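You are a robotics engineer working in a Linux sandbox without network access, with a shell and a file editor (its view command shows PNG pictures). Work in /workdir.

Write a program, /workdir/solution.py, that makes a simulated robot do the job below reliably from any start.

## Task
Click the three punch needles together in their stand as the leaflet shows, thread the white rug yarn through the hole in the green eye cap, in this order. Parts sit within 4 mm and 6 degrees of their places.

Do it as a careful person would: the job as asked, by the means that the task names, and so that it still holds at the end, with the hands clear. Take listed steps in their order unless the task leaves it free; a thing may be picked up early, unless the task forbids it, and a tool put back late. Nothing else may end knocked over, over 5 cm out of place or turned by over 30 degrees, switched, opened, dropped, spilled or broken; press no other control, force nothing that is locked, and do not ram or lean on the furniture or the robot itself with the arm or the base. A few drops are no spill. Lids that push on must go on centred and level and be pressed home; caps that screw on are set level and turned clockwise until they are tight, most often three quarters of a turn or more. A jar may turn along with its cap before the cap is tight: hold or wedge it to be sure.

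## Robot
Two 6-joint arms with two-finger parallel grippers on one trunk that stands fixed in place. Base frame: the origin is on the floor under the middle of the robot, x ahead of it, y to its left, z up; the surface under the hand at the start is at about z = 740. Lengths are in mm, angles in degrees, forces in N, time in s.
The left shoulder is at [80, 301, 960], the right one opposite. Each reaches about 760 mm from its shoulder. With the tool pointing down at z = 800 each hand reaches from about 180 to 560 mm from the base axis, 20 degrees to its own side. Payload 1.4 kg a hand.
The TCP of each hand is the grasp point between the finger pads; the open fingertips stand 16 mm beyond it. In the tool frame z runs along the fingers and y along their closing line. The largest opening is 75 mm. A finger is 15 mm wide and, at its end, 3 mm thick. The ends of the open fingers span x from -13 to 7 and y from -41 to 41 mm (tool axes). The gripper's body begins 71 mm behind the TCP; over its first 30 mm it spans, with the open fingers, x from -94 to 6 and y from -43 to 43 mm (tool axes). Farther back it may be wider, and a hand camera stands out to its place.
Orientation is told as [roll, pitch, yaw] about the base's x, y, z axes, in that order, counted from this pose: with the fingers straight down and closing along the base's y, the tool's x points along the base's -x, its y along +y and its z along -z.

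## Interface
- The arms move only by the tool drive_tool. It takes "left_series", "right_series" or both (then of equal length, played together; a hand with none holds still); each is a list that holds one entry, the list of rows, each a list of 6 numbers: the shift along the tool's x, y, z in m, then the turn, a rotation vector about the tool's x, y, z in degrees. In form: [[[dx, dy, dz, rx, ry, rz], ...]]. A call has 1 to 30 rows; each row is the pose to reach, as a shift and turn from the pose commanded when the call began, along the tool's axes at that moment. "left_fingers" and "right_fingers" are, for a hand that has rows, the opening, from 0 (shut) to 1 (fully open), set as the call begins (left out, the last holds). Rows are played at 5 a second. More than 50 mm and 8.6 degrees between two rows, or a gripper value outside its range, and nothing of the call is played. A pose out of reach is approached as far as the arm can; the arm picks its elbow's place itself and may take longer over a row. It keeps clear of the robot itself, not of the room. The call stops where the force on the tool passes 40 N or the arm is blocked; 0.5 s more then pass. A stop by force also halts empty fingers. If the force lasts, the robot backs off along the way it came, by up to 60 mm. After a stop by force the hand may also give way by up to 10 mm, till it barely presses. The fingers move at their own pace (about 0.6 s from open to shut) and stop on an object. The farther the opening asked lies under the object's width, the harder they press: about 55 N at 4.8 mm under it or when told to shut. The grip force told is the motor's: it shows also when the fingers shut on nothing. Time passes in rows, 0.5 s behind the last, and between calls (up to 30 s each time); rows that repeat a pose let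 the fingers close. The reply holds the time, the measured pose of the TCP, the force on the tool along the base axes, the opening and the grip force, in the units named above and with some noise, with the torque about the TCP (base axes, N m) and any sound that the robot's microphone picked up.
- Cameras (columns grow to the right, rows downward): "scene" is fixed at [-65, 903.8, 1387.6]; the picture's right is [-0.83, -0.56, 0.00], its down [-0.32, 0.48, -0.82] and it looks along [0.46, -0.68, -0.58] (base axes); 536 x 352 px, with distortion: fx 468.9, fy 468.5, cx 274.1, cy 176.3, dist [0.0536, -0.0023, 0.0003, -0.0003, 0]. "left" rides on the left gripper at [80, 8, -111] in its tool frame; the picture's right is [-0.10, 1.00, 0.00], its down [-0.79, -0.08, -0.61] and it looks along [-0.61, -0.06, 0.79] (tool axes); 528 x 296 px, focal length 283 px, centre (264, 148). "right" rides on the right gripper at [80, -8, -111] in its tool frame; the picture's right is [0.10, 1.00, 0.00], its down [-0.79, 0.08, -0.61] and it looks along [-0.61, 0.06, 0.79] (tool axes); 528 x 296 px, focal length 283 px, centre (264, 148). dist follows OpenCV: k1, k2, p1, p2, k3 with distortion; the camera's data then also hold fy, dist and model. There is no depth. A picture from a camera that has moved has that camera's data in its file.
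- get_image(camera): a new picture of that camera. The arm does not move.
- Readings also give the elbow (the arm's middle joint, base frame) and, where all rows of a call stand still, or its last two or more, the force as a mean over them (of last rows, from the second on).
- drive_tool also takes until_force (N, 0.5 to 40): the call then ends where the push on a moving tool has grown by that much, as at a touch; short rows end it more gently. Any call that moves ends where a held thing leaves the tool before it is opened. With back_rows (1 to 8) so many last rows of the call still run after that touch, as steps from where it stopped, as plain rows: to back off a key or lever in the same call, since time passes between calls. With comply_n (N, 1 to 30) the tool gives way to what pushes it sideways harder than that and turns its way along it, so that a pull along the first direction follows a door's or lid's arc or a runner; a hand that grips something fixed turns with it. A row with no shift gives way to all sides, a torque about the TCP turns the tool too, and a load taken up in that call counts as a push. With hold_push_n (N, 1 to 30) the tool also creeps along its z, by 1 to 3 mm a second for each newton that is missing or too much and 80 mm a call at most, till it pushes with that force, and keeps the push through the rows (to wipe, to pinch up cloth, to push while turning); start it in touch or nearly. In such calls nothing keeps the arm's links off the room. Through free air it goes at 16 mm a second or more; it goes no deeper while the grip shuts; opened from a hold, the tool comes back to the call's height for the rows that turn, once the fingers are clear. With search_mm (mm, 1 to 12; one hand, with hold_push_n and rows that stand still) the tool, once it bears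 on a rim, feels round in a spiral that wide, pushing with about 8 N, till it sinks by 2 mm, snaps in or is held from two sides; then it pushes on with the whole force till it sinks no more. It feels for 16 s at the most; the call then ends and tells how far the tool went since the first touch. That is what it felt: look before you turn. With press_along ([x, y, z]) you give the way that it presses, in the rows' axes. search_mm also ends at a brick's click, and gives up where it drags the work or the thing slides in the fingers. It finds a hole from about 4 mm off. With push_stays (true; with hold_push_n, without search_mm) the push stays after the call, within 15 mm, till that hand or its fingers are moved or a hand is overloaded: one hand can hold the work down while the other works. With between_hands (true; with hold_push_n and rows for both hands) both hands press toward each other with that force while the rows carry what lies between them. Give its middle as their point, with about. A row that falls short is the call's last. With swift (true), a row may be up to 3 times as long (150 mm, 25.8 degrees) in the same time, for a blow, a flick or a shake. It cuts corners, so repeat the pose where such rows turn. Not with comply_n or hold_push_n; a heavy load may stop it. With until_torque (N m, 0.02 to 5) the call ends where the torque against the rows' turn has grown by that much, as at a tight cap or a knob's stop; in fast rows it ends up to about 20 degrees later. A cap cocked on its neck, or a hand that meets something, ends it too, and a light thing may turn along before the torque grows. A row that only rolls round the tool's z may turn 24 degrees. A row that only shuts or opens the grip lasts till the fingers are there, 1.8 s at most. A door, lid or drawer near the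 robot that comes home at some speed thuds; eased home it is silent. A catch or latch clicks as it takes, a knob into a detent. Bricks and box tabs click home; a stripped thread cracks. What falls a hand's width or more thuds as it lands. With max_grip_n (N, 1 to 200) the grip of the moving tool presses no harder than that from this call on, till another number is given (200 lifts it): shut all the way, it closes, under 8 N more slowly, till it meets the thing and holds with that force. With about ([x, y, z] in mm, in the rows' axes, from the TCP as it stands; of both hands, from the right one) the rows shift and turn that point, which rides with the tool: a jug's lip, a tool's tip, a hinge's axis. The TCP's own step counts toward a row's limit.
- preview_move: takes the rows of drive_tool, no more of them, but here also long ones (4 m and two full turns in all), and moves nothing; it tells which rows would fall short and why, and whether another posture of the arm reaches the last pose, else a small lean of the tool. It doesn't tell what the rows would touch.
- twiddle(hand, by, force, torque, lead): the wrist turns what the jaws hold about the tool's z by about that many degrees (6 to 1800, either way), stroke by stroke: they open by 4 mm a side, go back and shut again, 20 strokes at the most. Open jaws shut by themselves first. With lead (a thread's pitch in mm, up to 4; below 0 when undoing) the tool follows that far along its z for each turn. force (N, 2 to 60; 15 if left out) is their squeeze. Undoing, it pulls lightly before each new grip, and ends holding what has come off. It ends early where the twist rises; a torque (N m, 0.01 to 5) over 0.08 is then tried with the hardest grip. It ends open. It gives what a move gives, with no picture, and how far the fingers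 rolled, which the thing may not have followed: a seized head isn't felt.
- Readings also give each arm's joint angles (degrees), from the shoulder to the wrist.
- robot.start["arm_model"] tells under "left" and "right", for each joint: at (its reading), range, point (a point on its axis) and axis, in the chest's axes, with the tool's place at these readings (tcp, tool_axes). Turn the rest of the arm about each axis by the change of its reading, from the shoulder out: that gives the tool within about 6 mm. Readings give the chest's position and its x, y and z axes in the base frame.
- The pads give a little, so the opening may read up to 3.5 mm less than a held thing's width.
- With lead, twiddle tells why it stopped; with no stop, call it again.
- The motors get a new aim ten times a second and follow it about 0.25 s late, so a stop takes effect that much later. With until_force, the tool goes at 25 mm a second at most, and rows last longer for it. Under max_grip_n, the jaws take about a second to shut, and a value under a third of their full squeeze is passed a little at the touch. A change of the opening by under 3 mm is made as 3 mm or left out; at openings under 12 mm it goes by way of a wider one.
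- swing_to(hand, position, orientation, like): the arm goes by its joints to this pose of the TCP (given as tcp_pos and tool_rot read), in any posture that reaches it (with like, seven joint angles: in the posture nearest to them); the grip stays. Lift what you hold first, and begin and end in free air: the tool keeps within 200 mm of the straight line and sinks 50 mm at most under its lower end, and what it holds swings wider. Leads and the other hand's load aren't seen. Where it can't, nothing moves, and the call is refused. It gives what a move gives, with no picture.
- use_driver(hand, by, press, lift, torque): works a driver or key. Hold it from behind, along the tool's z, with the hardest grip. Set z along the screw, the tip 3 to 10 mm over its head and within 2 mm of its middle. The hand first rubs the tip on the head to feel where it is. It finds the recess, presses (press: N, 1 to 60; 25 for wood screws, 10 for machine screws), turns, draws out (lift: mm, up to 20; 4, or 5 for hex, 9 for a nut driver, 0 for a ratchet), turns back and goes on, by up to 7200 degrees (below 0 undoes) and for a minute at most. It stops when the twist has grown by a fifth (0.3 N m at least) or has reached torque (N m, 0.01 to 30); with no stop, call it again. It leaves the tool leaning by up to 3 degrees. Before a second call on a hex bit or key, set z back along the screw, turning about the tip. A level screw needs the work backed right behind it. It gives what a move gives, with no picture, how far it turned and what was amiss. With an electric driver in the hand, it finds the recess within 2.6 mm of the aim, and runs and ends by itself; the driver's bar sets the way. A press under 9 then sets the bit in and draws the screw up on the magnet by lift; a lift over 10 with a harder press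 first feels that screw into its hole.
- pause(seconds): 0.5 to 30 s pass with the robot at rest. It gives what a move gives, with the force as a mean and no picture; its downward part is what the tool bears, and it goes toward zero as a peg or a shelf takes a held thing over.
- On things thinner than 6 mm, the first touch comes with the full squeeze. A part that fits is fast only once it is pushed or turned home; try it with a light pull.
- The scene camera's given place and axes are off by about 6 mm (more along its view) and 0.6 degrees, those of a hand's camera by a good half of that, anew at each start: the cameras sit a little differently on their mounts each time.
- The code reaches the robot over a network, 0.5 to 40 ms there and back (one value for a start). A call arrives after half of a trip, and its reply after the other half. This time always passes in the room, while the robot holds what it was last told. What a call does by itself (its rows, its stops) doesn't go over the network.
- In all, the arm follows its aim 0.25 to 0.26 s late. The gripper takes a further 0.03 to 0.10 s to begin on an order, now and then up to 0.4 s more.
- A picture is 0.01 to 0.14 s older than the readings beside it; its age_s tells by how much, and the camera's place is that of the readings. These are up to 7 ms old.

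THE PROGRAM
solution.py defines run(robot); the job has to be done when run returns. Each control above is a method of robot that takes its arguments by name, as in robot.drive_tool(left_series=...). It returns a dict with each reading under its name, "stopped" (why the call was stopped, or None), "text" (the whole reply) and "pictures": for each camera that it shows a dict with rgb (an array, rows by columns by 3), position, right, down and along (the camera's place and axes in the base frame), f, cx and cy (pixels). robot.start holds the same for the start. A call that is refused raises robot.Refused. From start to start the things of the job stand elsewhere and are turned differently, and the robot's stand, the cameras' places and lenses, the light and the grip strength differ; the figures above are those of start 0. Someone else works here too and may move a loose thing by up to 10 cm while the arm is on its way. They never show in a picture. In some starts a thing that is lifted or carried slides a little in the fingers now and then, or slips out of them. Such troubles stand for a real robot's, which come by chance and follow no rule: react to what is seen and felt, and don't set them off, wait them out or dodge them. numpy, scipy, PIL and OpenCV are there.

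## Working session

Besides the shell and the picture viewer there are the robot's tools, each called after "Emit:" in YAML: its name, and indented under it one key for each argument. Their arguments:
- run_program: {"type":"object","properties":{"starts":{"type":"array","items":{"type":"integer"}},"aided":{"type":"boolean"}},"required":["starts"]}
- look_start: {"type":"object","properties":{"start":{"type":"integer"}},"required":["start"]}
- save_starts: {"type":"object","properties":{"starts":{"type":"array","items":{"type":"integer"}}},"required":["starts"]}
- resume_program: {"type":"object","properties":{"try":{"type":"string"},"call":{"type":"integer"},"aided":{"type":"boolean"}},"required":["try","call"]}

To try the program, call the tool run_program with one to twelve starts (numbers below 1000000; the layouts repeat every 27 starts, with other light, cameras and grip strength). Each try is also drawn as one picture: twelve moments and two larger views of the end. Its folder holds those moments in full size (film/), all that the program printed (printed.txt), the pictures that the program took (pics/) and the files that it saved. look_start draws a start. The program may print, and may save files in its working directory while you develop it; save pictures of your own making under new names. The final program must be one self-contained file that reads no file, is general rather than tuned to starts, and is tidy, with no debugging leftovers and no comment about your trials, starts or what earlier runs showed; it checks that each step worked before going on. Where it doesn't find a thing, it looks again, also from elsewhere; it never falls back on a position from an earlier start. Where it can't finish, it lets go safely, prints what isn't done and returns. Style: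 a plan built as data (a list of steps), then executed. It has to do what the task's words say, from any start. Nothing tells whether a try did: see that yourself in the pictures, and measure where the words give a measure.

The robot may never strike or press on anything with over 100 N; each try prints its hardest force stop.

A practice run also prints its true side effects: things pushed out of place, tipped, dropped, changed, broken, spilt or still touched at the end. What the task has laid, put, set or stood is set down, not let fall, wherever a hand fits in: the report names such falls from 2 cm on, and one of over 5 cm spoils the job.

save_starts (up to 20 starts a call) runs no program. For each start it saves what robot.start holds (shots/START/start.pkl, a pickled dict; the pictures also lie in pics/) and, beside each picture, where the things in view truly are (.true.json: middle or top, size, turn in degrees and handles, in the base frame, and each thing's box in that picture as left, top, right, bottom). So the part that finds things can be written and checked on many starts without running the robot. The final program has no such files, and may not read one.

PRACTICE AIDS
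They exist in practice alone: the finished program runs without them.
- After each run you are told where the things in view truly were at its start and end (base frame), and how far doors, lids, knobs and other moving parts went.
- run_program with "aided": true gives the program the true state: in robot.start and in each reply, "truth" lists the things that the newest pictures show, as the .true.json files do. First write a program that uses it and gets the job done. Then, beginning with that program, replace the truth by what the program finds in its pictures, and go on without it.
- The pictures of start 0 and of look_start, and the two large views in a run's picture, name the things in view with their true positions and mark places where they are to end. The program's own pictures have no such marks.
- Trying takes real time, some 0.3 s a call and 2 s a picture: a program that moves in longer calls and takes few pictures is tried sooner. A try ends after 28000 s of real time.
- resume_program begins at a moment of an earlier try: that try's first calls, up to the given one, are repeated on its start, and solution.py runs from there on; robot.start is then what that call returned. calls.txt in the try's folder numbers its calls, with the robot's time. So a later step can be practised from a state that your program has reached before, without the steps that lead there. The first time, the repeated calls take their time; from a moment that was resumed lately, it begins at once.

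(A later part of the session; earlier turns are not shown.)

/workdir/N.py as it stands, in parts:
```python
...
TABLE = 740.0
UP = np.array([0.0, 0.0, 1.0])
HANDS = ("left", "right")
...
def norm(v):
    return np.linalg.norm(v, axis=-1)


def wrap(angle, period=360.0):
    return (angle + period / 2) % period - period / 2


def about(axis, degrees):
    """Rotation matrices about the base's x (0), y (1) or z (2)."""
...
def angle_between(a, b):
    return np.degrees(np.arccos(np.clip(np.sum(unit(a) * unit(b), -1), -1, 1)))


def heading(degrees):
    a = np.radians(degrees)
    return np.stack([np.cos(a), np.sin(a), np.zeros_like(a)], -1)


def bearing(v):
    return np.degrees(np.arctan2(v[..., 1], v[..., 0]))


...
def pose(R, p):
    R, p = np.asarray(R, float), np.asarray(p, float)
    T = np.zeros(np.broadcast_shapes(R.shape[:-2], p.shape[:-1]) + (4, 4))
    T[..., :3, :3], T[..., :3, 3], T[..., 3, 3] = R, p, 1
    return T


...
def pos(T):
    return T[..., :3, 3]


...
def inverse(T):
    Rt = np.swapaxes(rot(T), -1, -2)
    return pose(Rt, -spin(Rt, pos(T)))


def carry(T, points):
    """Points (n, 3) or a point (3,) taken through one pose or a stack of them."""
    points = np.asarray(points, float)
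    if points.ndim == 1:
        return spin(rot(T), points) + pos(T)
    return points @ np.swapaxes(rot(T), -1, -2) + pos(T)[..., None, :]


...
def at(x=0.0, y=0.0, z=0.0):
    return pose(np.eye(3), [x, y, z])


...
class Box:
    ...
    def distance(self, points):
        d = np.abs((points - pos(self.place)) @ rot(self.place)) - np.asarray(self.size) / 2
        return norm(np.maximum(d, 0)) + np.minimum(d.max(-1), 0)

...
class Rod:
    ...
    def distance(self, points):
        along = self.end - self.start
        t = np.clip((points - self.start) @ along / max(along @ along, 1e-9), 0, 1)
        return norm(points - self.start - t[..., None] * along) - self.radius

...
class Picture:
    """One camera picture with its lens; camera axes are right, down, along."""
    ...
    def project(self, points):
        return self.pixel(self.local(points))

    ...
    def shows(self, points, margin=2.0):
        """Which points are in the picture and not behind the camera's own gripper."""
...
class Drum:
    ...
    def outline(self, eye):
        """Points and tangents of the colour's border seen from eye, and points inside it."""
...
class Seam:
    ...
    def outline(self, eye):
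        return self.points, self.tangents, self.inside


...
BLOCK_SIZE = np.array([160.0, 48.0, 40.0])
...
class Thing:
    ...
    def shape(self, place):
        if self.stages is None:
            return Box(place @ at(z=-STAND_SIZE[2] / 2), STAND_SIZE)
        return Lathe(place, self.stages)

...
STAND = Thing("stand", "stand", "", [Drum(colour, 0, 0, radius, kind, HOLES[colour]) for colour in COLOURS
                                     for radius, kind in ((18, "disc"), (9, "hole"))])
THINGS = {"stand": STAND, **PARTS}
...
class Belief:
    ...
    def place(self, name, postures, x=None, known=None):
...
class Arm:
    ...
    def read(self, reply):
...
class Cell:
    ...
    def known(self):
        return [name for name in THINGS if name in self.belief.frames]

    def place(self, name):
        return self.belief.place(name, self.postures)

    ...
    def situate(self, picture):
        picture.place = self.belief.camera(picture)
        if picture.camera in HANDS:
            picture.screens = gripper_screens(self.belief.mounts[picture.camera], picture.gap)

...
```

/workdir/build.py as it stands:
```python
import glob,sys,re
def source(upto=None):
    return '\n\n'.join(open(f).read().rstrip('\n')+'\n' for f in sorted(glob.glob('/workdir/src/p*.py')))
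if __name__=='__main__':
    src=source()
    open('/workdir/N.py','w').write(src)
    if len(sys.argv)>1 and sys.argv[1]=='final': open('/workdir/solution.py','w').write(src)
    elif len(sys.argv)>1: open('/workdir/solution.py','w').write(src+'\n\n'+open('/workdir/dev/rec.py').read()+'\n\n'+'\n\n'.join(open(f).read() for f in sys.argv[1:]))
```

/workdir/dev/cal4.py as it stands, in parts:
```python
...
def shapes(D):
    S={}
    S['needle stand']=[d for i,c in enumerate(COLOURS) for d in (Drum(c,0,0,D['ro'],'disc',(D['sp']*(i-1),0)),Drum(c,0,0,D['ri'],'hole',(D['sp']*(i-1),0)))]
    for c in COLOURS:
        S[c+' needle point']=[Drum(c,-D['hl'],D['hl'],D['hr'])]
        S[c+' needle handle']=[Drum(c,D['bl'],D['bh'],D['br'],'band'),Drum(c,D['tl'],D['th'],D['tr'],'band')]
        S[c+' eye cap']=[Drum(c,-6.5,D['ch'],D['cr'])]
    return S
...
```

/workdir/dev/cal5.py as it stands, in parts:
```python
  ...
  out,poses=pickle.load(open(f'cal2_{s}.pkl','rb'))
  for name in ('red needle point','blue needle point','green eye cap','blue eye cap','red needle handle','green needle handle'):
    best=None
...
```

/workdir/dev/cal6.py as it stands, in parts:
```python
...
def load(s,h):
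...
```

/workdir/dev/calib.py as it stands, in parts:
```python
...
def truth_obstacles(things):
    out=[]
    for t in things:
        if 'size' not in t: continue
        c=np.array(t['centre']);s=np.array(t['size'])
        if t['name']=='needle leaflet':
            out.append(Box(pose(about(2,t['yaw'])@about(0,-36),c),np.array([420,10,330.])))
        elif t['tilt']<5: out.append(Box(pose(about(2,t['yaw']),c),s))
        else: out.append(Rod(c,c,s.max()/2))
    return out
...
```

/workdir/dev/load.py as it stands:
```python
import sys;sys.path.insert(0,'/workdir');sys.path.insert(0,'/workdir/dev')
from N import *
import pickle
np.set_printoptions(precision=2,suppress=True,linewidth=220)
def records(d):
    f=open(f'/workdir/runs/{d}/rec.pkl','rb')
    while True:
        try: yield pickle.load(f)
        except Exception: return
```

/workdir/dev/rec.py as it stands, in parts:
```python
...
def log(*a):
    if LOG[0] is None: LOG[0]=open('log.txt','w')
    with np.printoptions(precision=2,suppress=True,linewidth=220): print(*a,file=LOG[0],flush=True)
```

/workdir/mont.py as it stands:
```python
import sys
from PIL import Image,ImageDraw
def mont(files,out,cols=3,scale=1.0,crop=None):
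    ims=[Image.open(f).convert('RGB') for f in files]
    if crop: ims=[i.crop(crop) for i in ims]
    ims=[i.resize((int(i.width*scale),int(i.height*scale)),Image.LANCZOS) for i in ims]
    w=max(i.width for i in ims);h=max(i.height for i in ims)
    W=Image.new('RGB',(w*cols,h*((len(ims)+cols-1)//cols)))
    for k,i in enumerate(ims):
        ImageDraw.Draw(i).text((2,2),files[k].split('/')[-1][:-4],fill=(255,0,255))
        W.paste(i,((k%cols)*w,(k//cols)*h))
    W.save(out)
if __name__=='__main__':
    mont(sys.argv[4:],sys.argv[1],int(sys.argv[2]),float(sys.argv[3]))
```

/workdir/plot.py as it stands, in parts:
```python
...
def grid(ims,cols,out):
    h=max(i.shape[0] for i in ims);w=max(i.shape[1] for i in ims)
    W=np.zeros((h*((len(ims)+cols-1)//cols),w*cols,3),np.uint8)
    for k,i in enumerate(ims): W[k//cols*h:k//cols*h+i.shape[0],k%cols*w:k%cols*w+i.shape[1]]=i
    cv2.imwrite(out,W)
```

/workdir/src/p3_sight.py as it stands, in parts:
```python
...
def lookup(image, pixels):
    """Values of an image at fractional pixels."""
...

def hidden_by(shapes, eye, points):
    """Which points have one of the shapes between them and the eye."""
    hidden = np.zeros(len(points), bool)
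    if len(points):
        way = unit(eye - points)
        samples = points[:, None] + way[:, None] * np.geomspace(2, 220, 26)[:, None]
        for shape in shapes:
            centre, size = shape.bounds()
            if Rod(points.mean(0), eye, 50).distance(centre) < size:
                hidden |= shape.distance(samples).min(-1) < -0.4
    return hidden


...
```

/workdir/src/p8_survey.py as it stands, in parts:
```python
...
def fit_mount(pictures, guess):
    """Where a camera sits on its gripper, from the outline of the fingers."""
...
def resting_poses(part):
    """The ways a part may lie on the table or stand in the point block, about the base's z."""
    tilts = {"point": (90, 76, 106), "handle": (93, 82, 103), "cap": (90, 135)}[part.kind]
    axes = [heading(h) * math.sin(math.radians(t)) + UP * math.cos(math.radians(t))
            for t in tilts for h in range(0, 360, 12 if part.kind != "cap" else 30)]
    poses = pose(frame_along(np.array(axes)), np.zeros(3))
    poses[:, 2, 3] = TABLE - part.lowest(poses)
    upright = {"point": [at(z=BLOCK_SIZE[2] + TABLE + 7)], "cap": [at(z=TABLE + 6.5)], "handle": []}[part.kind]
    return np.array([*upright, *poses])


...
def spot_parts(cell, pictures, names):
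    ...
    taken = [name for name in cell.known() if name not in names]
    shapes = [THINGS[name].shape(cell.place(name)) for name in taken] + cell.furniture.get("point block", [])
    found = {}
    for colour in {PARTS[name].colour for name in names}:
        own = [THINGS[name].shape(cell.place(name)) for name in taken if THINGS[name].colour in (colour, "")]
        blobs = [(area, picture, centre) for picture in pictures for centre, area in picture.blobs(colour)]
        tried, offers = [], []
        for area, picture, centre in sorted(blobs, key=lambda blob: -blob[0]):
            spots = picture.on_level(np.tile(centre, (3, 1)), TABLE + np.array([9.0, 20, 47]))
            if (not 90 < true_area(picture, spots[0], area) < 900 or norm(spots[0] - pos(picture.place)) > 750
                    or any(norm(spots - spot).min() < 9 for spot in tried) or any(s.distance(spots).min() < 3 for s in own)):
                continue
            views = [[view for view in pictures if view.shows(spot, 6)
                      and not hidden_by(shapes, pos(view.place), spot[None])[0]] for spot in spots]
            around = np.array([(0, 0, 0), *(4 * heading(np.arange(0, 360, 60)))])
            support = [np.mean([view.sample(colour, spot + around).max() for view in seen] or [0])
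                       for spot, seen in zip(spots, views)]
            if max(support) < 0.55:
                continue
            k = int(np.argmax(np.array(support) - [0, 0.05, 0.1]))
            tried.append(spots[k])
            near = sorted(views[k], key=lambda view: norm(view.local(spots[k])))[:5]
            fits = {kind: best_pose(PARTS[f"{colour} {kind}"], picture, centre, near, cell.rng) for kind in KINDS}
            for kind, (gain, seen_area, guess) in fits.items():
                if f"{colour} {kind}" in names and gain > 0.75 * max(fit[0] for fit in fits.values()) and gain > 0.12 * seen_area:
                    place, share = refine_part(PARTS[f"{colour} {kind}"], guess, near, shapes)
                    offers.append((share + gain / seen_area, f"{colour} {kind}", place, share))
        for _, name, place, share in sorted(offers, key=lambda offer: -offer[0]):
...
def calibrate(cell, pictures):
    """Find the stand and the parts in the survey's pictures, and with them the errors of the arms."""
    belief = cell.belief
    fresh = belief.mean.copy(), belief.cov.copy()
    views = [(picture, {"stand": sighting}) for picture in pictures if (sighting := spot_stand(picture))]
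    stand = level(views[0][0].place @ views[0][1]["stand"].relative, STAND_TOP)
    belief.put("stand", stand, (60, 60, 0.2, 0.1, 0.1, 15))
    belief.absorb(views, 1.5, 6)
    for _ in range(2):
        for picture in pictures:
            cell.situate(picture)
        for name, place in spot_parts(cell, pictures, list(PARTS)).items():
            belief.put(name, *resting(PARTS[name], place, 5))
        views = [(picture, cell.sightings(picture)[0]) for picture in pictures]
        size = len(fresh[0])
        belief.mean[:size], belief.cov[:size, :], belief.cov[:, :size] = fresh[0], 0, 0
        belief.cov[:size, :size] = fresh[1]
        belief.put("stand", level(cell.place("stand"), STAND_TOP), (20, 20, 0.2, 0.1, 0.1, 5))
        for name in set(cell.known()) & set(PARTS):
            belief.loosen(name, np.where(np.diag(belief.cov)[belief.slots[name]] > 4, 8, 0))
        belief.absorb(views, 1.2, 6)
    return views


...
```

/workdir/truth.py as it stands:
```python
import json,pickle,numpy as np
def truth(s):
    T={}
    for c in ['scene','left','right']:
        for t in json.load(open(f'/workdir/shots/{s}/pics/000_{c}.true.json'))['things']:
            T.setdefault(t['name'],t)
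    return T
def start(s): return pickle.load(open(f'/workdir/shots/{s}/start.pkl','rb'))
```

```bash
cd /workdir && export OMP_NUM_THREADS=1 OPENBLAS_NUM_THREADS=1 && python3 - <<'E'
s=open('src/p8_survey.py').read()
s=s.replace('''    upright = {"point": [at(z=BLOCK_SIZE[2] + TABLE + 7)], "cap": [at(z=TABLE + 6.5)], "handle": []}[part.kind]
    return np.array([*upright, *poses])''','''    heights = [-part.stages[0, 0]] + [BLOCK_SIZE[2] + 7] * (part.kind == "point")
    return np.array([*(at(z=TABLE + height) for height in heights), *poses])''')
s=s.replace('"""The ways a part may lie on the table or stand in the point block, about the base\'s z."""','"""The ways a part may stand, lie or lean on the table or hang on the point block."""')
s=s.replace("np.tile(centre, (3, 1)), TABLE + np.array([9.0, 20, 47]))","np.tile(centre, (4, 1)), TABLE + np.array([9.0, 20, 34, 47]))").replace("- [0, 0.05, 0.1]))","- [0, 0.05, 0.1, 0.1]))")
s=s.replace('''    belief = cell.belief
    fresh =''','''    belief = cell.belief
    for hand in HANDS:
        belief.mounts[hand] = fit_mount([picture for picture in pictures if picture.camera == hand], belief.mounts[hand])
    for picture in pictures:
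        cell.situate(picture)
    fresh =''')
open('src/p8_survey.py','w').write(s)
E
python3 build.py; cat >> dev/load.py <<'E'
import truth as TR,time
class Still:
    def __init__(self,d): self.start=next(records(d))[2]
def load_survey(d):
    cell=Cell(Still(d));pics=[]
    for D in pickle.load(open(f'/workdir/runs/{d}/survey.pkl','rb')):
        p=Picture.__new__(Picture);p.__dict__.update(D);p.rgb=p.rgb.astype(np.float32);pics.append(p)
    return cell,pics
def tname(n): return 'needle stand' if n=='stand' else n.replace(' point',' needle point').replace(' handle',' needle handle').replace(' cap',' eye cap')
def centre_of(name,T):
    if name=='stand': return carry(T,[0,0,-23])
    st=THINGS[name].stages;return carry(T,[0,0,(st[:,0].min()+st[:,1].max())/2])
def draw(cell,p,names=None,scale=2,edges=True):
    im=cv2.resize(np.clip(p.rgb,0,255).astype(np.uint8),None,fx=scale,fy=scale,interpolation=cv2.INTER_CUBIC)
    for n in names or cell.known():
        T=cell.belief.place(n,p.postures)
        P=np.vstack([d.outline(carry(inverse(T),pos(p.place)))[0] for d in THINGS[n].drums]);P=carry(T,P);P=P[p.shows(P)]
        for u in p.project(P): cv2.circle(im,tuple(int(x) for x in np.round((u+.5)*scale-.5)),0,(255,255,0) if n in p.found else (255,0,255),-1)
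    return im[...,::-1]
E
cat > dev/t_find.py <<'E'
from load import *
import plot
def one(d):
    s=int(d.split('start')[1])%27;cell,pics=load_survey(d);t=time.time();views=calibrate(cell,pics);T=TR.truth(s);out=[f'{d} {time.time()-t:.0f}s']
    for p,f in views: p.found=f
    for n in THINGS:
        if n not in cell.known(): out.append(n+' MISSING');continue
        P=cell.place(n);e=centre_of(n,P)-T[tname(n)]['centre']
        out.append(f"{n[0]+n[-3:]}{np.round(e,1).tolist()} t{angle_between(P[:3,2],UP)-T[tname(n)]['tilt']:.0f} v{sum(n in f for _,f in views)}")
    plot.grid([draw(cell,p,scale=1) for p in pics],3,f'/workdir/v/f{s}.png')
    pickle.dump((cell.belief,[p.place for p in pics]),open(f'/workdir/runs/{d}/belief.pkl','wb'))
    return ' | '.join(out)
if __name__=='__main__':
    from multiprocessing import Pool
    for o in Pool(2).imap(one,[a.split('/')[-1] for a in sys.argv[1:]]): print(o)
E
python3 dev/t_find.py runs/011_*
```

```text
011_start0 5s | sand[-11.1, 0.2, -0.2] t0 v9 | rint[-10.1, 2.2, 0.0] t0 v1 | bint[-11.4, 1.3, 0.2] t-1 v7 | gint[-9.7, -4.2, 9.1] t24 v2 | rdle[-11.1, 0.8, 0.1] t0 v6 | bdle[-11.5, 0.4, -0.1] t-0 v3 | gdle[-11.1, 0.6, -0.0] t-0 v6 | rcap[-11.1, 0.6, 0.0] t0 v5 | bcap[-10.6, 0.7, 0.1] t0 v7 | gcap[-10.7, 1.6, -0.1] t0 v3
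011_start1 4s | sand[-9.6, -2.2, -0.0] t0 v8 | rint[-8.9, -1.9, -0.2] t-1 v3 | bint[217.3, -362.9, -4.9] t19 v1 | gint[-9.0, -2.2, 0.4] t-0 v7 | rdle[-9.7, -2.0, 0.2] t-0 v6 | blue handle MISSING | gdle[-9.7, -2.5, -0.1] t-0 v7 | rcap[-8.8, 0.8, -0.1] t0 v2 | bcap[-8.6, -1.9, -0.2] t0 v5 | gcap[-9.6, -2.3, 0.1] t0 v2
011_start12 5s | sand[-2.9, -3.1, -0.1] t0 v8 | rint[-4.0, -0.3, -7.0] t-1 v1 | blue point MISSING | gint[-3.1, -2.3, 0.2] t-0 v5 | rdle[-3.4, -2.6, -0.1] t-0 v7 | bdle[-2.5, -3.1, 0.1] t-1 v6 | gdle[-3.0, -2.5, 0.2] t-0 v6 | rcap[-3.7, -3.1, -0.1] t0 v3 | bcap[-0.6, -2.5, 1.5] t17 v1 | gcap[-5.1, -2.5, -0.6] t30 v5
011_start16 4s | sand[-5.3, 3.5, 0.0] t0 v9 | rint[-5.9, 3.3, 0.0] t0 v6 | bint[-6.1, 4.6, -0.2] t-1 v6 | gint[-5.5, 3.5, 0.1] t-1 v8 | rdle[-3.2, 5.0, 0.4] t1 v5 | bdle[-4.1, 4.4, 0.6] t0 v5 | gdle[-5.7, 3.2, -0.1] t-0 v5 | rcap[13.8, 629.3, -1.3] t134 v1 | bcap[-6.3, 3.1, -1.9] t18 v3 | gcap[0.6, 10.3, -4.5] t28 v1
011_start20 4s | sand[7.2, -3.3, 0.0] t0 v7 | rint[8.8, -3.2, 3.4] t-8 v1 | bint[6.7, -4.3, 0.1] t0 v6 | gint[7.1, -2.1, -0.1] t-0 v1 | rdle[6.4, -3.7, 0.2] t0 v7 | bdle[13.9, 544.6, 17.8] t36 v1 | gdle[5.9, -3.4, -0.2] t-0 v7 | rcap[8.5, -3.9, -0.1] t0 v4 | bcap[9.3, -3.6, -0.0] t0 v1 | gcap[9.9, -3.9, 0.8] t28 v6
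011_start23 4s | sand[-4.5, 0.6, 0.0] t0 v8 | rint[-4.8, 0.3, -0.2] t0 v5 | bint[-4.5, 0.7, -0.2] t-1 v5 | gint[-4.8, 1.0, 0.2] t0 v6 | rdle[-1.9, -0.3, 0.0] t12 v6 | bdle[-5.0, 0.4, 0.2] t-0 v6 | gdle[-5.1, 0.4, -0.2] t-0 v6 | rcap[-5.4, 0.7, 0.7] t17 v2 | blue cap MISSING | gcap[-3.8, 0.3, 0.3] t15 v5
011_start3 3s | sand[-11.4, 1.4, -0.0] t0 v7 | rint[-11.4, 2.1, 0.2] t0 v4 | bint[-12.2, 2.1, -0.3] t-1 v5 | gint[-9.7, 3.5, -0.3] t-1 v3 | red handle MISSING | blue handle MISSING | green handle MISSING | rcap[-12.7, 1.7, -0.8] t21 v5 | bcap[-13.0, 3.9, 0.0] t0 v1 | gcap[-11.0, 3.8, -0.0] t0 v1
011_start7 5s | sand[1.1, -1.7, -0.2] t0 v9 | rint[1.8, -0.7, -0.3] t-1 v6 | bint[1.1, -1.4, -0.1] t-1 v5 | gint[318.6, -468.6, -27.7] t94 v1 | rdle[0.9, -1.2, 0.4] t-0 v7 | bdle[0.9, -1.0, 0.3] t-1 v6 | gdle[-0.0, -1.7, -0.2] t-0 v6 | rcap[317.7, -226.4, 0.0] t0 v0 | bcap[339.3, -52.8, 0.0] t0 v0 | gcap[193.3, -69.2, 0.0] t0 v0
```

View /workdir/v/f3.png

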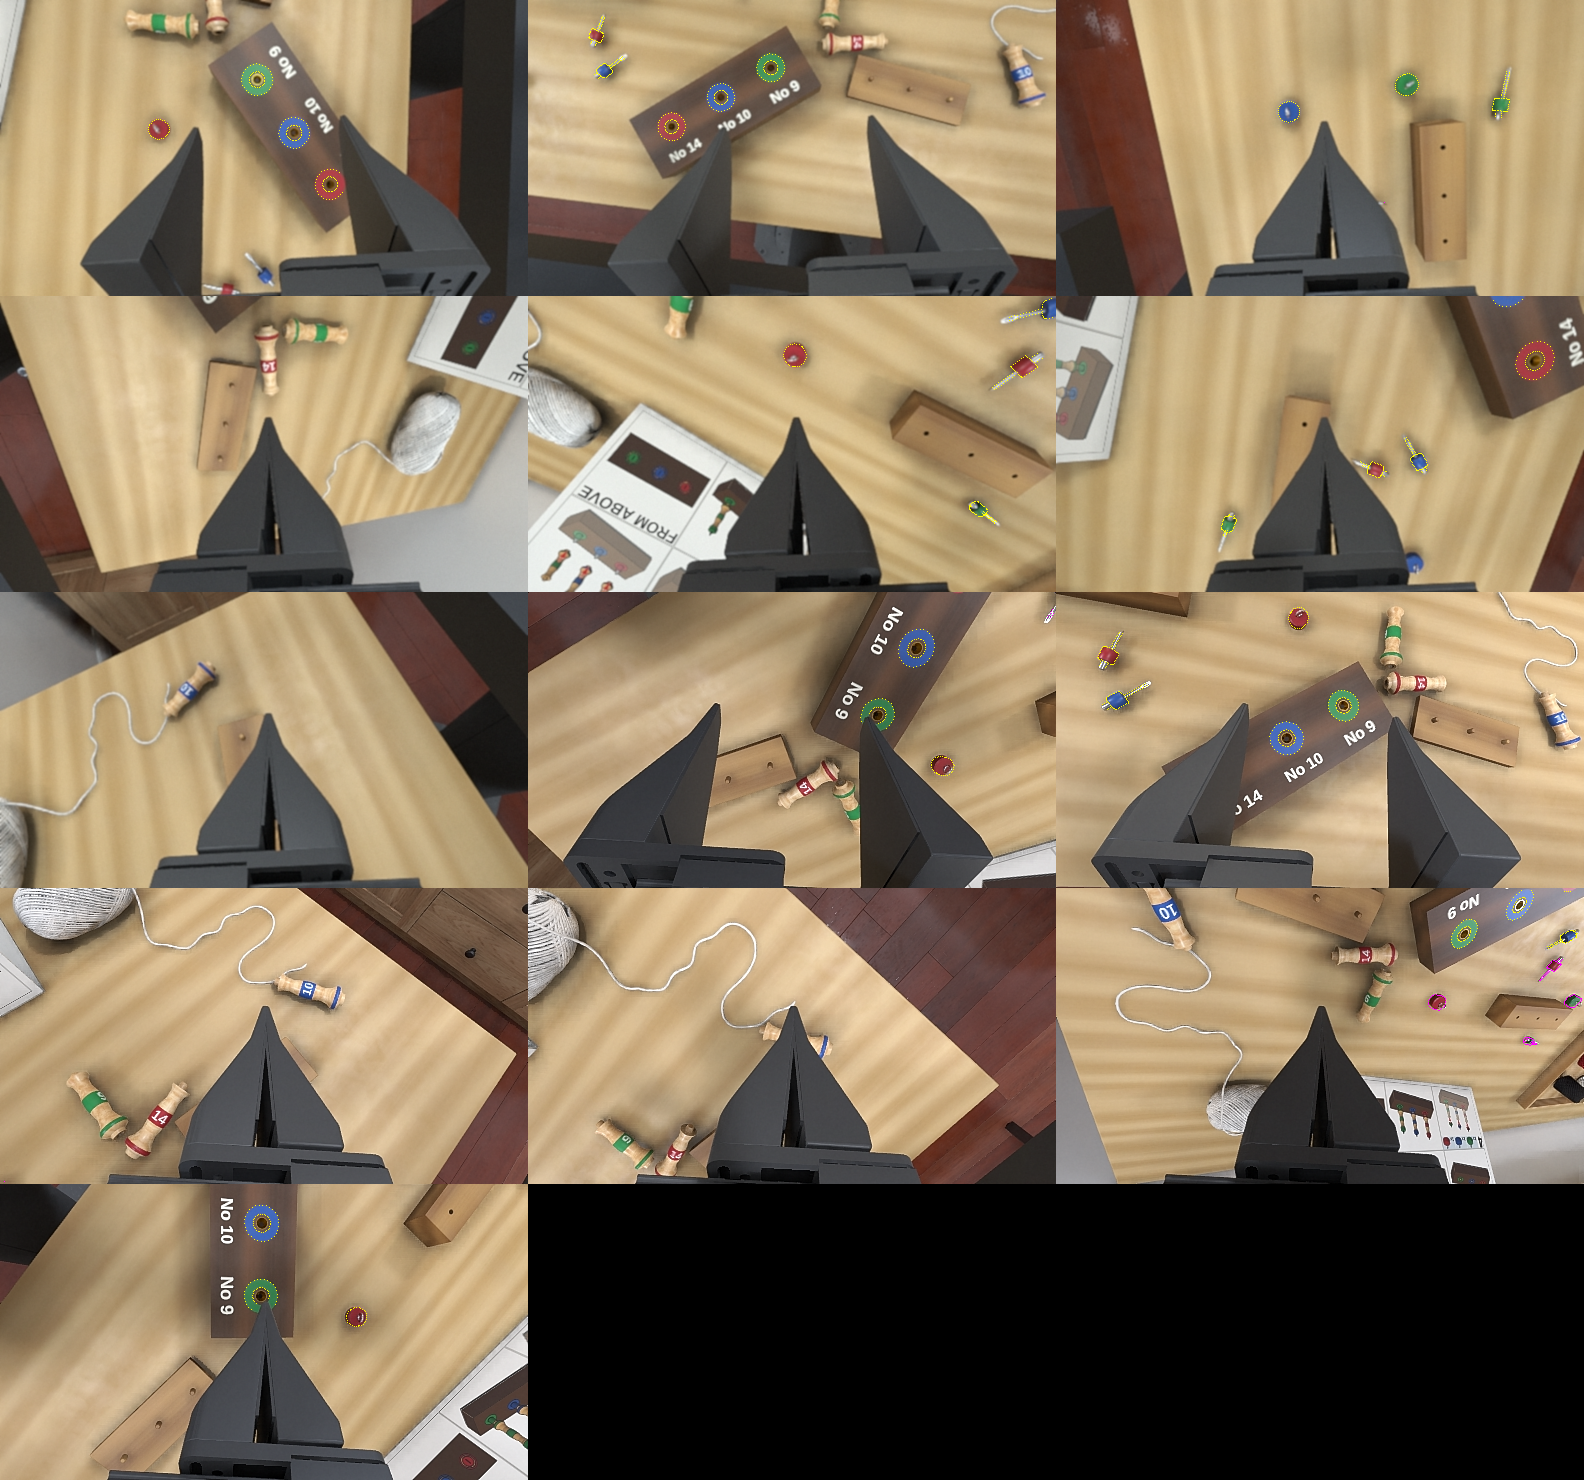

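View /workdir/v/f7.png

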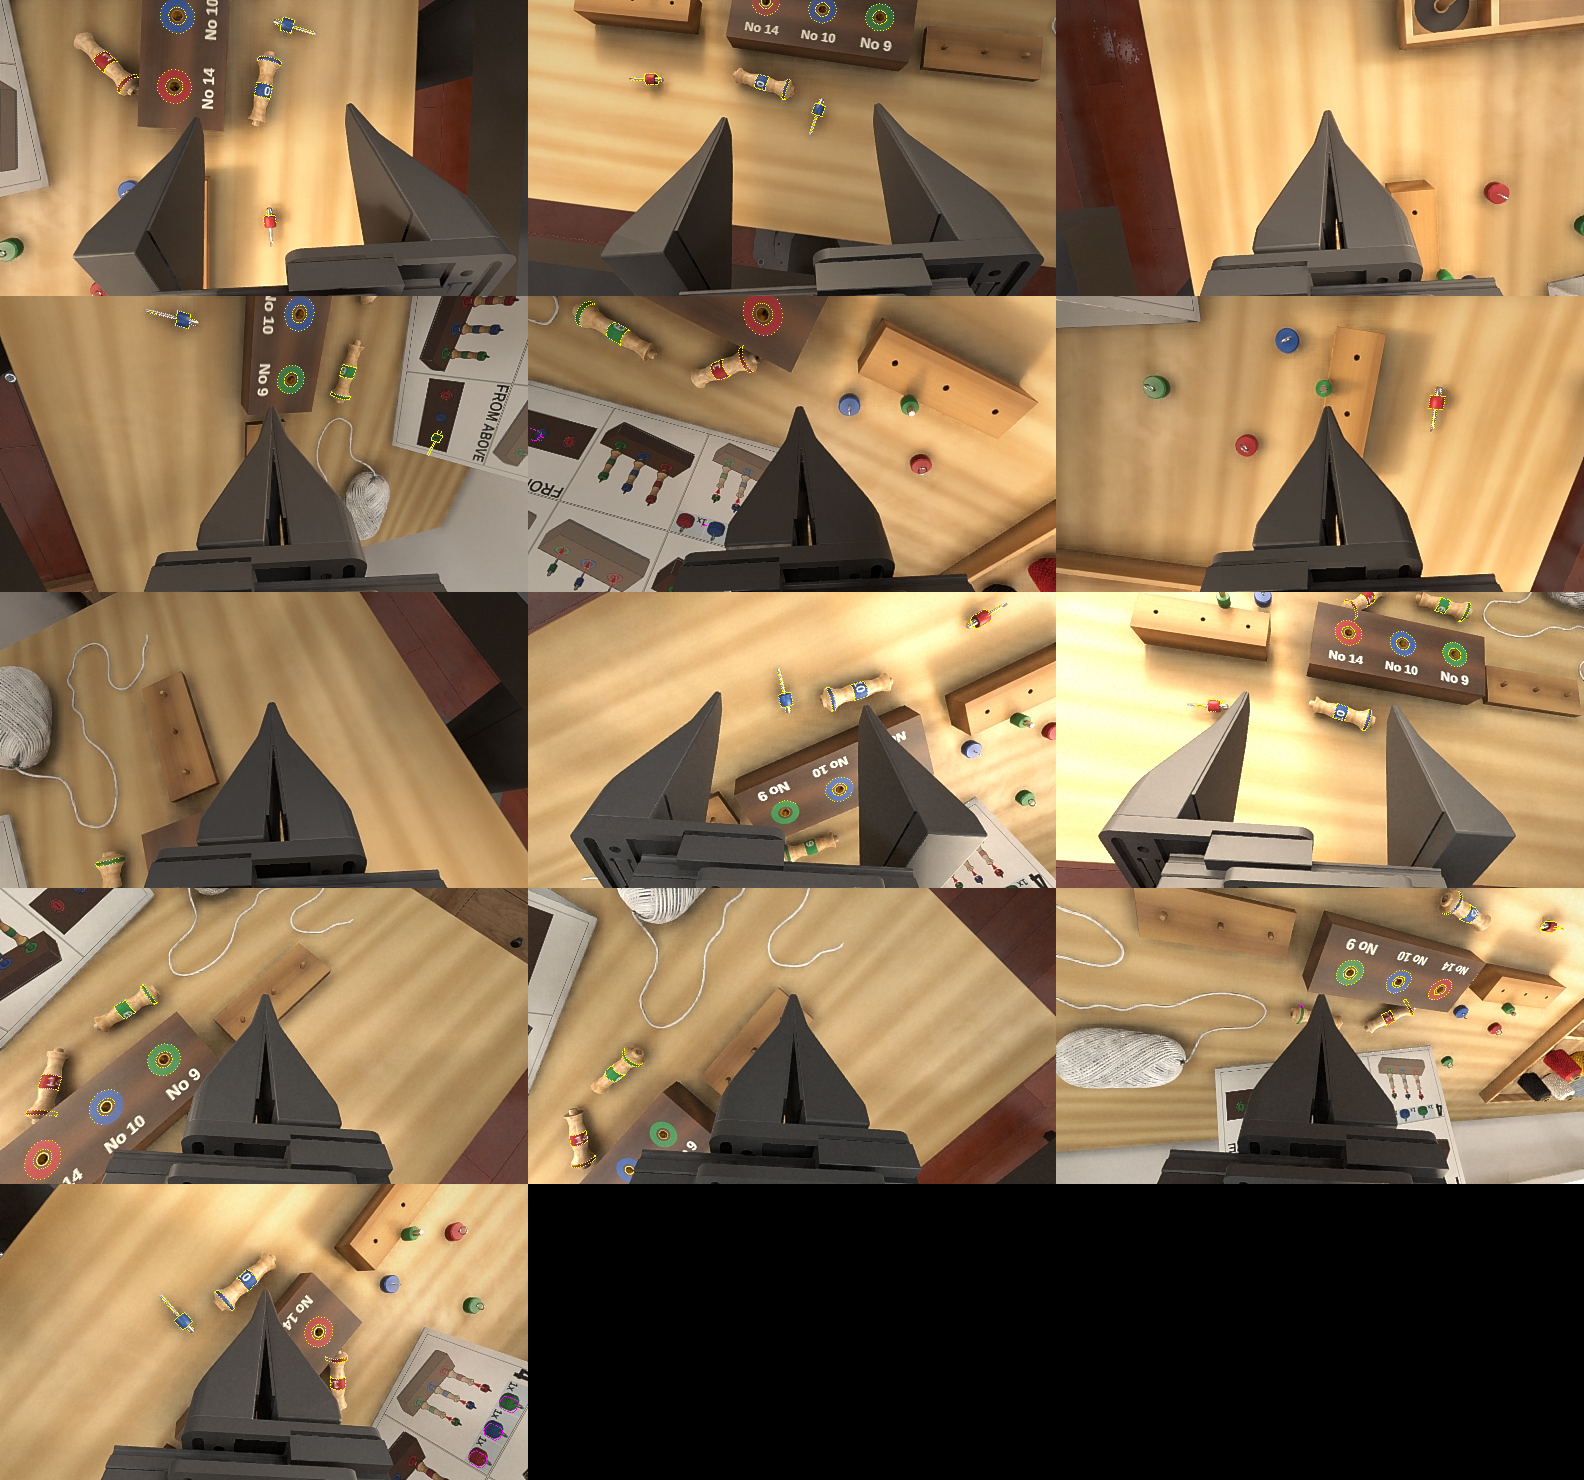

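```bash
cd /workdir && export OMP_NUM_THREADS=1 OPENBLAS_NUM_THREADS=1 && cat > src/p8_a_furniture.py <<'E'
# ---------------------------------------------------------------- the furniture, seen in plan

PLAN_STEP, PLAN_CORNER = 2.5, np.array([180.0, -520.0])
PLAN = np.stack(np.meshgrid(np.arange(PLAN_CORNER[0], 960, PLAN_STEP), np.arange(PLAN_CORNER[1], 760, PLAN_STEP)), -1)
REST_SIZE, PEG_TOP, PEG_SPACING = np.array([160.0, 60.0, 10.0]), 21.0, 50.0
LEAFLET_WIDTH, LEAFLET_LENGTH, LEAFLET_LEAN = 420.0, 328.0, 36.0


def plan_points(height):
    return np.concatenate([PLAN, np.full(PLAN.shape[:2] + (1,), height)], -1)


def in_plan(picture, image, height, shapes=()):
    """An image of a picture laid onto a level, and how much each cell of it counts."""
    points = plan_points(height)
    coarse = points[1::3, 1::3]
    seen = picture.shows(coarse, 3)
    seen[seen] = ~hidden_by(shapes, pos(picture.place), coarse[seen], math.inf)
    way = pos(picture.place) - coarse
    weight = cv2.erode(seen.astype(np.float32), np.ones((3, 3))) * np.clip(350 * way[..., 2] / norm(way) ** 2, 0, 1) ** 3
    return lookup(image, picture.project(points)), cv2.resize(weight.astype(np.float32), PLAN.shape[1::-1])


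def paleness(picture):
    """From 0 for wood to 1 for what is white or grey."""
    rgb = cv2.GaussianBlur(picture.rgb, (0, 0), 1.0)
    warmth = (rgb[..., 0] - rgb[..., 2]) / (rgb.max(-1) + 25)
    wood = np.percentile(warmth[rgb.max(-1) > 90], 80)
    return np.clip(2.2 - 3 * warmth / max(wood, 0.25), 0, 1) * np.clip(rgb.max(-1) / 30 - 2, 0, 1)


def pale_plan(pictures, height):
    """From -1 where some picture shows wood to 1 where all show something pale; 0 where none shows anything."""
    total = weights = 0
    for picture in pictures:
        pale, weight = in_plan(picture, paleness(picture), height)
        weight = weight * (2.5 - 1.5 * pale)
        total, weights = total + weight * (2 * pale - 1), weights + weight
    return total / (weights + 0.02)


def edge_plan(pictures, height, shapes):
    """Where the pictures agree on edges at a level, by their doubled angle, and on dark dots."""
    total = weights = 0
    for picture in pictures:
        shade, weight = in_plan(picture, np.log(picture.rgb[..., 1] + 15), height, shapes)
        gx, gy = (cv2.Sobel(shade, cv2.CV_32F, k, 1 - k, scale=1 / 4) for k in (1, 0))
        power = gx**2 + gy**2 + 0.15**2
        dots = np.clip(cv2.morphologyEx(shade, cv2.MORPH_BLACKHAT, np.ones((5, 5))), 0, 1)
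        total = total + weight[..., None] * np.dstack([(gx**2 - gy**2) / power, 2 * gx * gy / power, dots])
        weights = weights + weight[..., None]
    return cv2.GaussianBlur(total / (weights + 0.15), (0, 0), 0.7)


def polish(score, start, sizes, rng):
    """Climb from start to better values by random steps; score rates many values at once."""
    best = np.array(start, float)
    for scale in (1, 0.7, 0.5, 0.3, 0.2):
        trials = best + rng.normal(size=(40, len(best))) * sizes * scale * (np.arange(40) > 0)[:, None]
        scores = score(trials)
        best = trials[scores.argmax()]
    return best, scores.max()


def match_plan(maps, points, weights, yaws, rng, allowed=True):
    """The level pose at which a pattern of points, with weights(yaw) for each map, fits best, and its score."""
    reach = int(norm(points).max() / PLAN_STEP) + 2
    best = (-math.inf,)
    for yaw in yaws:
        kernel = np.zeros((2 * reach + 1, 2 * reach + 1, maps.shape[2]), np.float32)
        columns, rows = np.round(points @ about(2, yaw)[:2, :2].T / PLAN_STEP).astype(int).T + reach
        np.add.at(kernel, (rows, columns), weights(yaw))
        fit = sum(cv2.filter2D(maps[..., k], -1, kernel[..., k], borderType=cv2.BORDER_CONSTANT)
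                  for k in range(maps.shape[2])) * allowed
        best = max(best, (fit.max(), *PLAN.reshape(-1, 2)[fit.argmax()], yaw))

    def score(trials):
        spots = points @ np.swapaxes(about(2, trials[:, 2])[:, :2, :2], 1, 2) + trials[:, None, :2]
        values = lookup(maps, (spots - PLAN_CORNER) / PLAN_STEP).reshape(len(trials), len(points), -1)
        return np.sum(values * weights(best[3]), (1, 2))

    (x, y, yaw), fit = polish(score, best[1:], [2, 2, 1.5], rng)
    return pose(about(2, yaw), [x, y, TABLE]), fit


def spot_leaflet(pictures, rng):
    """The middle of the leaflet's foot, with x pointing behind it: pale inside its corners, wood outside."""
    across, back = (grid.ravel() for grid in np.meshgrid(np.arange(-235.0, 236, 5), np.arange(-27.5, 30, 5)))
    inside = (back > 0) & (np.abs(across) < LEAFLET_WIDTH / 2)
    weight = np.where(inside, 1, -1) * np.where(np.abs(np.abs(across) - LEAFLET_WIDTH / 2) < 26, 3, 1) / (8 + np.abs(back))
    return match_plan(pale_plan(pictures, TABLE)[..., None], np.column_stack([back, across]),
                      lambda yaw: weight[:, None] / np.abs(weight).sum(), range(-60, 61, 3), rng, PLAN[..., 0] > 450)


def leaflet_shapes(foot):
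    sheet = foot @ pose(about(1, LEAFLET_LEAN), np.zeros(3))
    return [Box(sheet @ at(15, 0, LEAFLET_LENGTH / 2), np.array([36, LEAFLET_WIDTH + 16, LEAFLET_LENGTH + 12])),
            Box(foot @ at(120, 0, 0), np.array([220, LEAFLET_WIDTH + 16, 40]))]


def spot_board(pictures, size, dotted, shapes, rng):
    """A wooden board by the edges of its top and the row of dots on it."""
    sides = [(np.linspace(-length / 2, length / 2, int(length / 3)), side * width / 2, k)
             for k, (length, width) in enumerate((size[:2], size[1::-1])) for side in (-1, 1)]
    rim = np.array([((a, b), (b, a))[k] + (90 * (1 - k),) for run, b, k in sides for a in run])
    dots = np.array([(x, 0) for x in (-PEG_SPACING, 0, PEG_SPACING)])

    def weights(yaw):
        edges = heading(2 * (rim[:, 2] + yaw)) * (1 + (rim[:, 2:] == 0))
        return np.vstack([edges / np.sum(norm(edges)), np.tile([0, 0, dotted / 3], (3, 1))])

    allowed = np.min([shape.distance(plan_points(TABLE + 5)) for shape in shapes], 0) > 15
    maps = edge_plan(pictures, TABLE + size[2], shapes)
    return match_plan(maps, np.vstack([rim[:, :2], dots]), weights, range(0, 180, 3), rng, allowed)


def spot_skein(pictures, shapes):
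    """A box round the thickest pale patch that stands on the table."""
    pale = np.minimum(pale_plan(pictures, TABLE + 35), pale_plan(pictures, TABLE + 50)) > 0
    pale &= np.min([shape.distance(plan_points(TABLE + 35)) for shape in shapes], 0) > 12
    count, labels, stats, _ = cv2.connectedComponentsWithStats(cv2.morphologyEx(pale.astype(np.uint8), cv2.MORPH_OPEN, np.ones((9, 9))))
    floor = pale_plan(pictures, TABLE)
    best, score = None, 0
    for k in range(1, count):
        if 3000 < stats[k, 4] * PLAN_STEP**2 < 25000:
            grown = [cv2.dilate((labels == k).astype(np.uint8), np.ones((n, n))) > 0 for n in (13, 25)]
            wood = np.mean(floor[grown[1] & ~grown[0]] < -0.3)
            if wood > max(score, 0.35):
                best, score = k, wood
    if best is None:
        return None
    (x, y), (length, width), yaw = cv2.minAreaRect(PLAN[labels == best].astype(np.float32))
    return Box(pose(about(2, yaw), [x, y, TABLE + 36]), np.array([length + 12, width + 12, 76]))


def spot_furniture(cell, pictures):
    """Find what the arms must keep off; what is not made out stays out of the list."""
    furniture, solid = {}, [STAND.shape(cell.place("stand"))]
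    foot, fit = spot_leaflet(pictures, cell.rng)
    furniture["leaflet"] = leaflet_shapes(foot)
    solid += furniture["leaflet"]
    skein = spot_skein(pictures, solid)
    if skein:
        furniture["skein"] = [skein]
        solid.append(skein)
    place, fit2 = spot_board(pictures, BLOCK_SIZE, 1.0, solid, cell.rng)
    furniture["point block"] = [Box(place @ at(z=BLOCK_SIZE[2] / 2), BLOCK_SIZE + [2, 2, 0])]
    solid += furniture["point block"]
    place, fit3 = spot_board(pictures, REST_SIZE, 0.0, solid, cell.rng)
    furniture["handle rest"] = [Box(place @ at(z=REST_SIZE[2] / 2), REST_SIZE + [2, 2, 0])]
    furniture["handle rest"] += [Rod(carry(place, [x, 0, 0]), carry(place, [x, 0, PEG_TOP - 5]), 6)
                                 for x in (-PEG_SPACING, 0, PEG_SPACING)]
    cell.fits = fit, fit2, fit3
    return furniture
E
python3 - <<'E'
s=open('src/p3_sight.py').read()
s=s.replace("def hidden_by(shapes, eye, points):","def hidden_by(shapes, eye, points, spread=50.0):").replace("if Rod(points.mean(0), eye, 50).distance(centre) < size:\n                hidden |= shape.distance(samples).min(-1) < -0.4","""along = np.maximum(np.sum((centre - points) * way, -1), 0)
            near = norm(points + along[:, None] * way - centre) < size
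            if near.any():
                hidden[near] |= shape.distance(samples[near]).min(-1) < -0.4""").replace(", spread=50.0","")
open('src/p3_sight.py','w').write(s)
s=open('src/p8_a_furniture.py').read().replace(", coarse[seen], math.inf)",", coarse[seen])")
open('src/p8_a_furniture.py','w').write(s)
E
python3 build.py; cat > dev/t_furn.py <<'E'
from load import *
import plot
def one(d):
    s=int(d.split('start')[1])%27;cell,pics=load_survey(d);T=TR.truth(s)
    B,pl=pickle.load(open(f'/workdir/runs/{d}/belief.pkl','rb'));cell.belief=B
    for p,c in zip(pics,pl): cell.situate(p);p.place=c
    t=time.time();F=spot_furniture(cell,pics);out=[f'{d} {time.time()-t:.0f}s',str(np.round(cell.fits,2))]
    off=centre_of('stand',cell.place('stand'))-T['needle stand']['centre']
    for n,tn in (('leaflet','needle leaflet'),('skein','rug wool skein'),('point block','point block'),('handle rest','handle rest')):
        if n not in F: out.append(n+' MISSING');continue
        b=F[n][0];c=pos(b.place)-off
        if n=='leaflet': c=carry(b.place,[-15,0,0])-off
        out.append(f"{n} {np.round(c-T[tn]['centre'])[:2]} y{wrap(bearing(b.place[:3,0])-T[tn]['yaw'],90):.0f} {np.round(b.size[:2]) if n=='skein' else ''}" if tn in T else f'{n} at {c.round()}')
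    ims=[np.dstack([pale_plan(pics,TABLE)*127+128]*3),np.dstack([pale_plan(pics,TABLE+35)*127+128]*3),edge_plan(pics,780,[])*[127,127,255]+[128,128,0],edge_plan(pics,750,[])*[127,127,255]+[128,128,0]]
    im=np.hstack(ims).clip(0,255).astype(np.uint8)
    for k,n in ((0,'leaflet'),(1,'skein'),(2,'point block'),(3,'handle rest')):
        if n in F:
            b=F[n][-1 if k==0 else 0];P=carry(b.place,np.array([[-1,-1,0],[1,-1,0],[1,1,0],[-1,1,0]])*(b.size+8)/2)[:,:2]
            cv2.polylines(im,[np.round((P-PLAN_CORNER)/PLAN_STEP+[k*PLAN.shape[1],0]).astype(np.int32)],True,(0,0,255))
    cv2.imwrite(f'/workdir/v/g{s}.png',im)
    return ' | '.join(out)
if __name__=='__main__':
    from multiprocessing import Pool
    for o in Pool(2).imap(one,[a.split('/')[-1] for a in sys.argv[1:]]): print(o)
E
python3 dev/t_furn.py runs/011_*; python3 mont.py v/m.png 1 1 v/g0.png v/g7.png
```

```text
011_start0 5s | [0.89 0.54 0.28] | leaflet [ 2. -1.] y0  | skein [-5.  1.] y4 [ 92. 162.] | point block [ 0. -0.] y0  | handle rest [-2. -0.] y-0 
011_start1 5s | [0.78 0.66 0.41] | leaflet at [863. 272. 873.] | skein at [912.  56. 776.] | point block at [615. 413. 760.] | handle rest [-1. -0.] y0 
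011_start12 4s | [0.79 0.42 0.19] | leaflet [ 2. -3.] y-0  | skein at [829. 729. 776.] | point block [ -71. -449.] y3  | handle rest [ 36. 455.] y-8 
011_start16 4s | [0.88 0.57 0.27] | leaflet at [838.  79. 873.] | skein at [706. -30. 776.] | point block [-1.  1.] y0  | handle rest [-1. -0.] y-2 
011_start20 4s | [0.85 0.45 0.33] | leaflet at [844. 239. 873.] | skein [-5.  1.] y-2 [164.  92.] | point block [1. 1.] y-0  | handle rest [-244. -165.] y2 
011_start23 5s | [0.83 0.55 0.3 ] | leaflet at [865. 233. 873.] | skein [-5. -1.] y8 [ 95. 160.] | point block [ 1. -1.] y0  | handle rest [-0. -1.] y-0 
011_start3 4s | [0.87 0.5  0.32] | leaflet at [822. 210. 873.] | skein at [ 619. -388.  776.] | point block [0. 1.] y0  | handle rest [2. 0.] y0 
011_start7 4s | [0.92 0.63 0.35] | leaflet at [791.  81. 873.] | skein at [ 624. -412.  776.] | point block [ 1. -1.] y0  | handle rest [ 0. -1.] y0 
```

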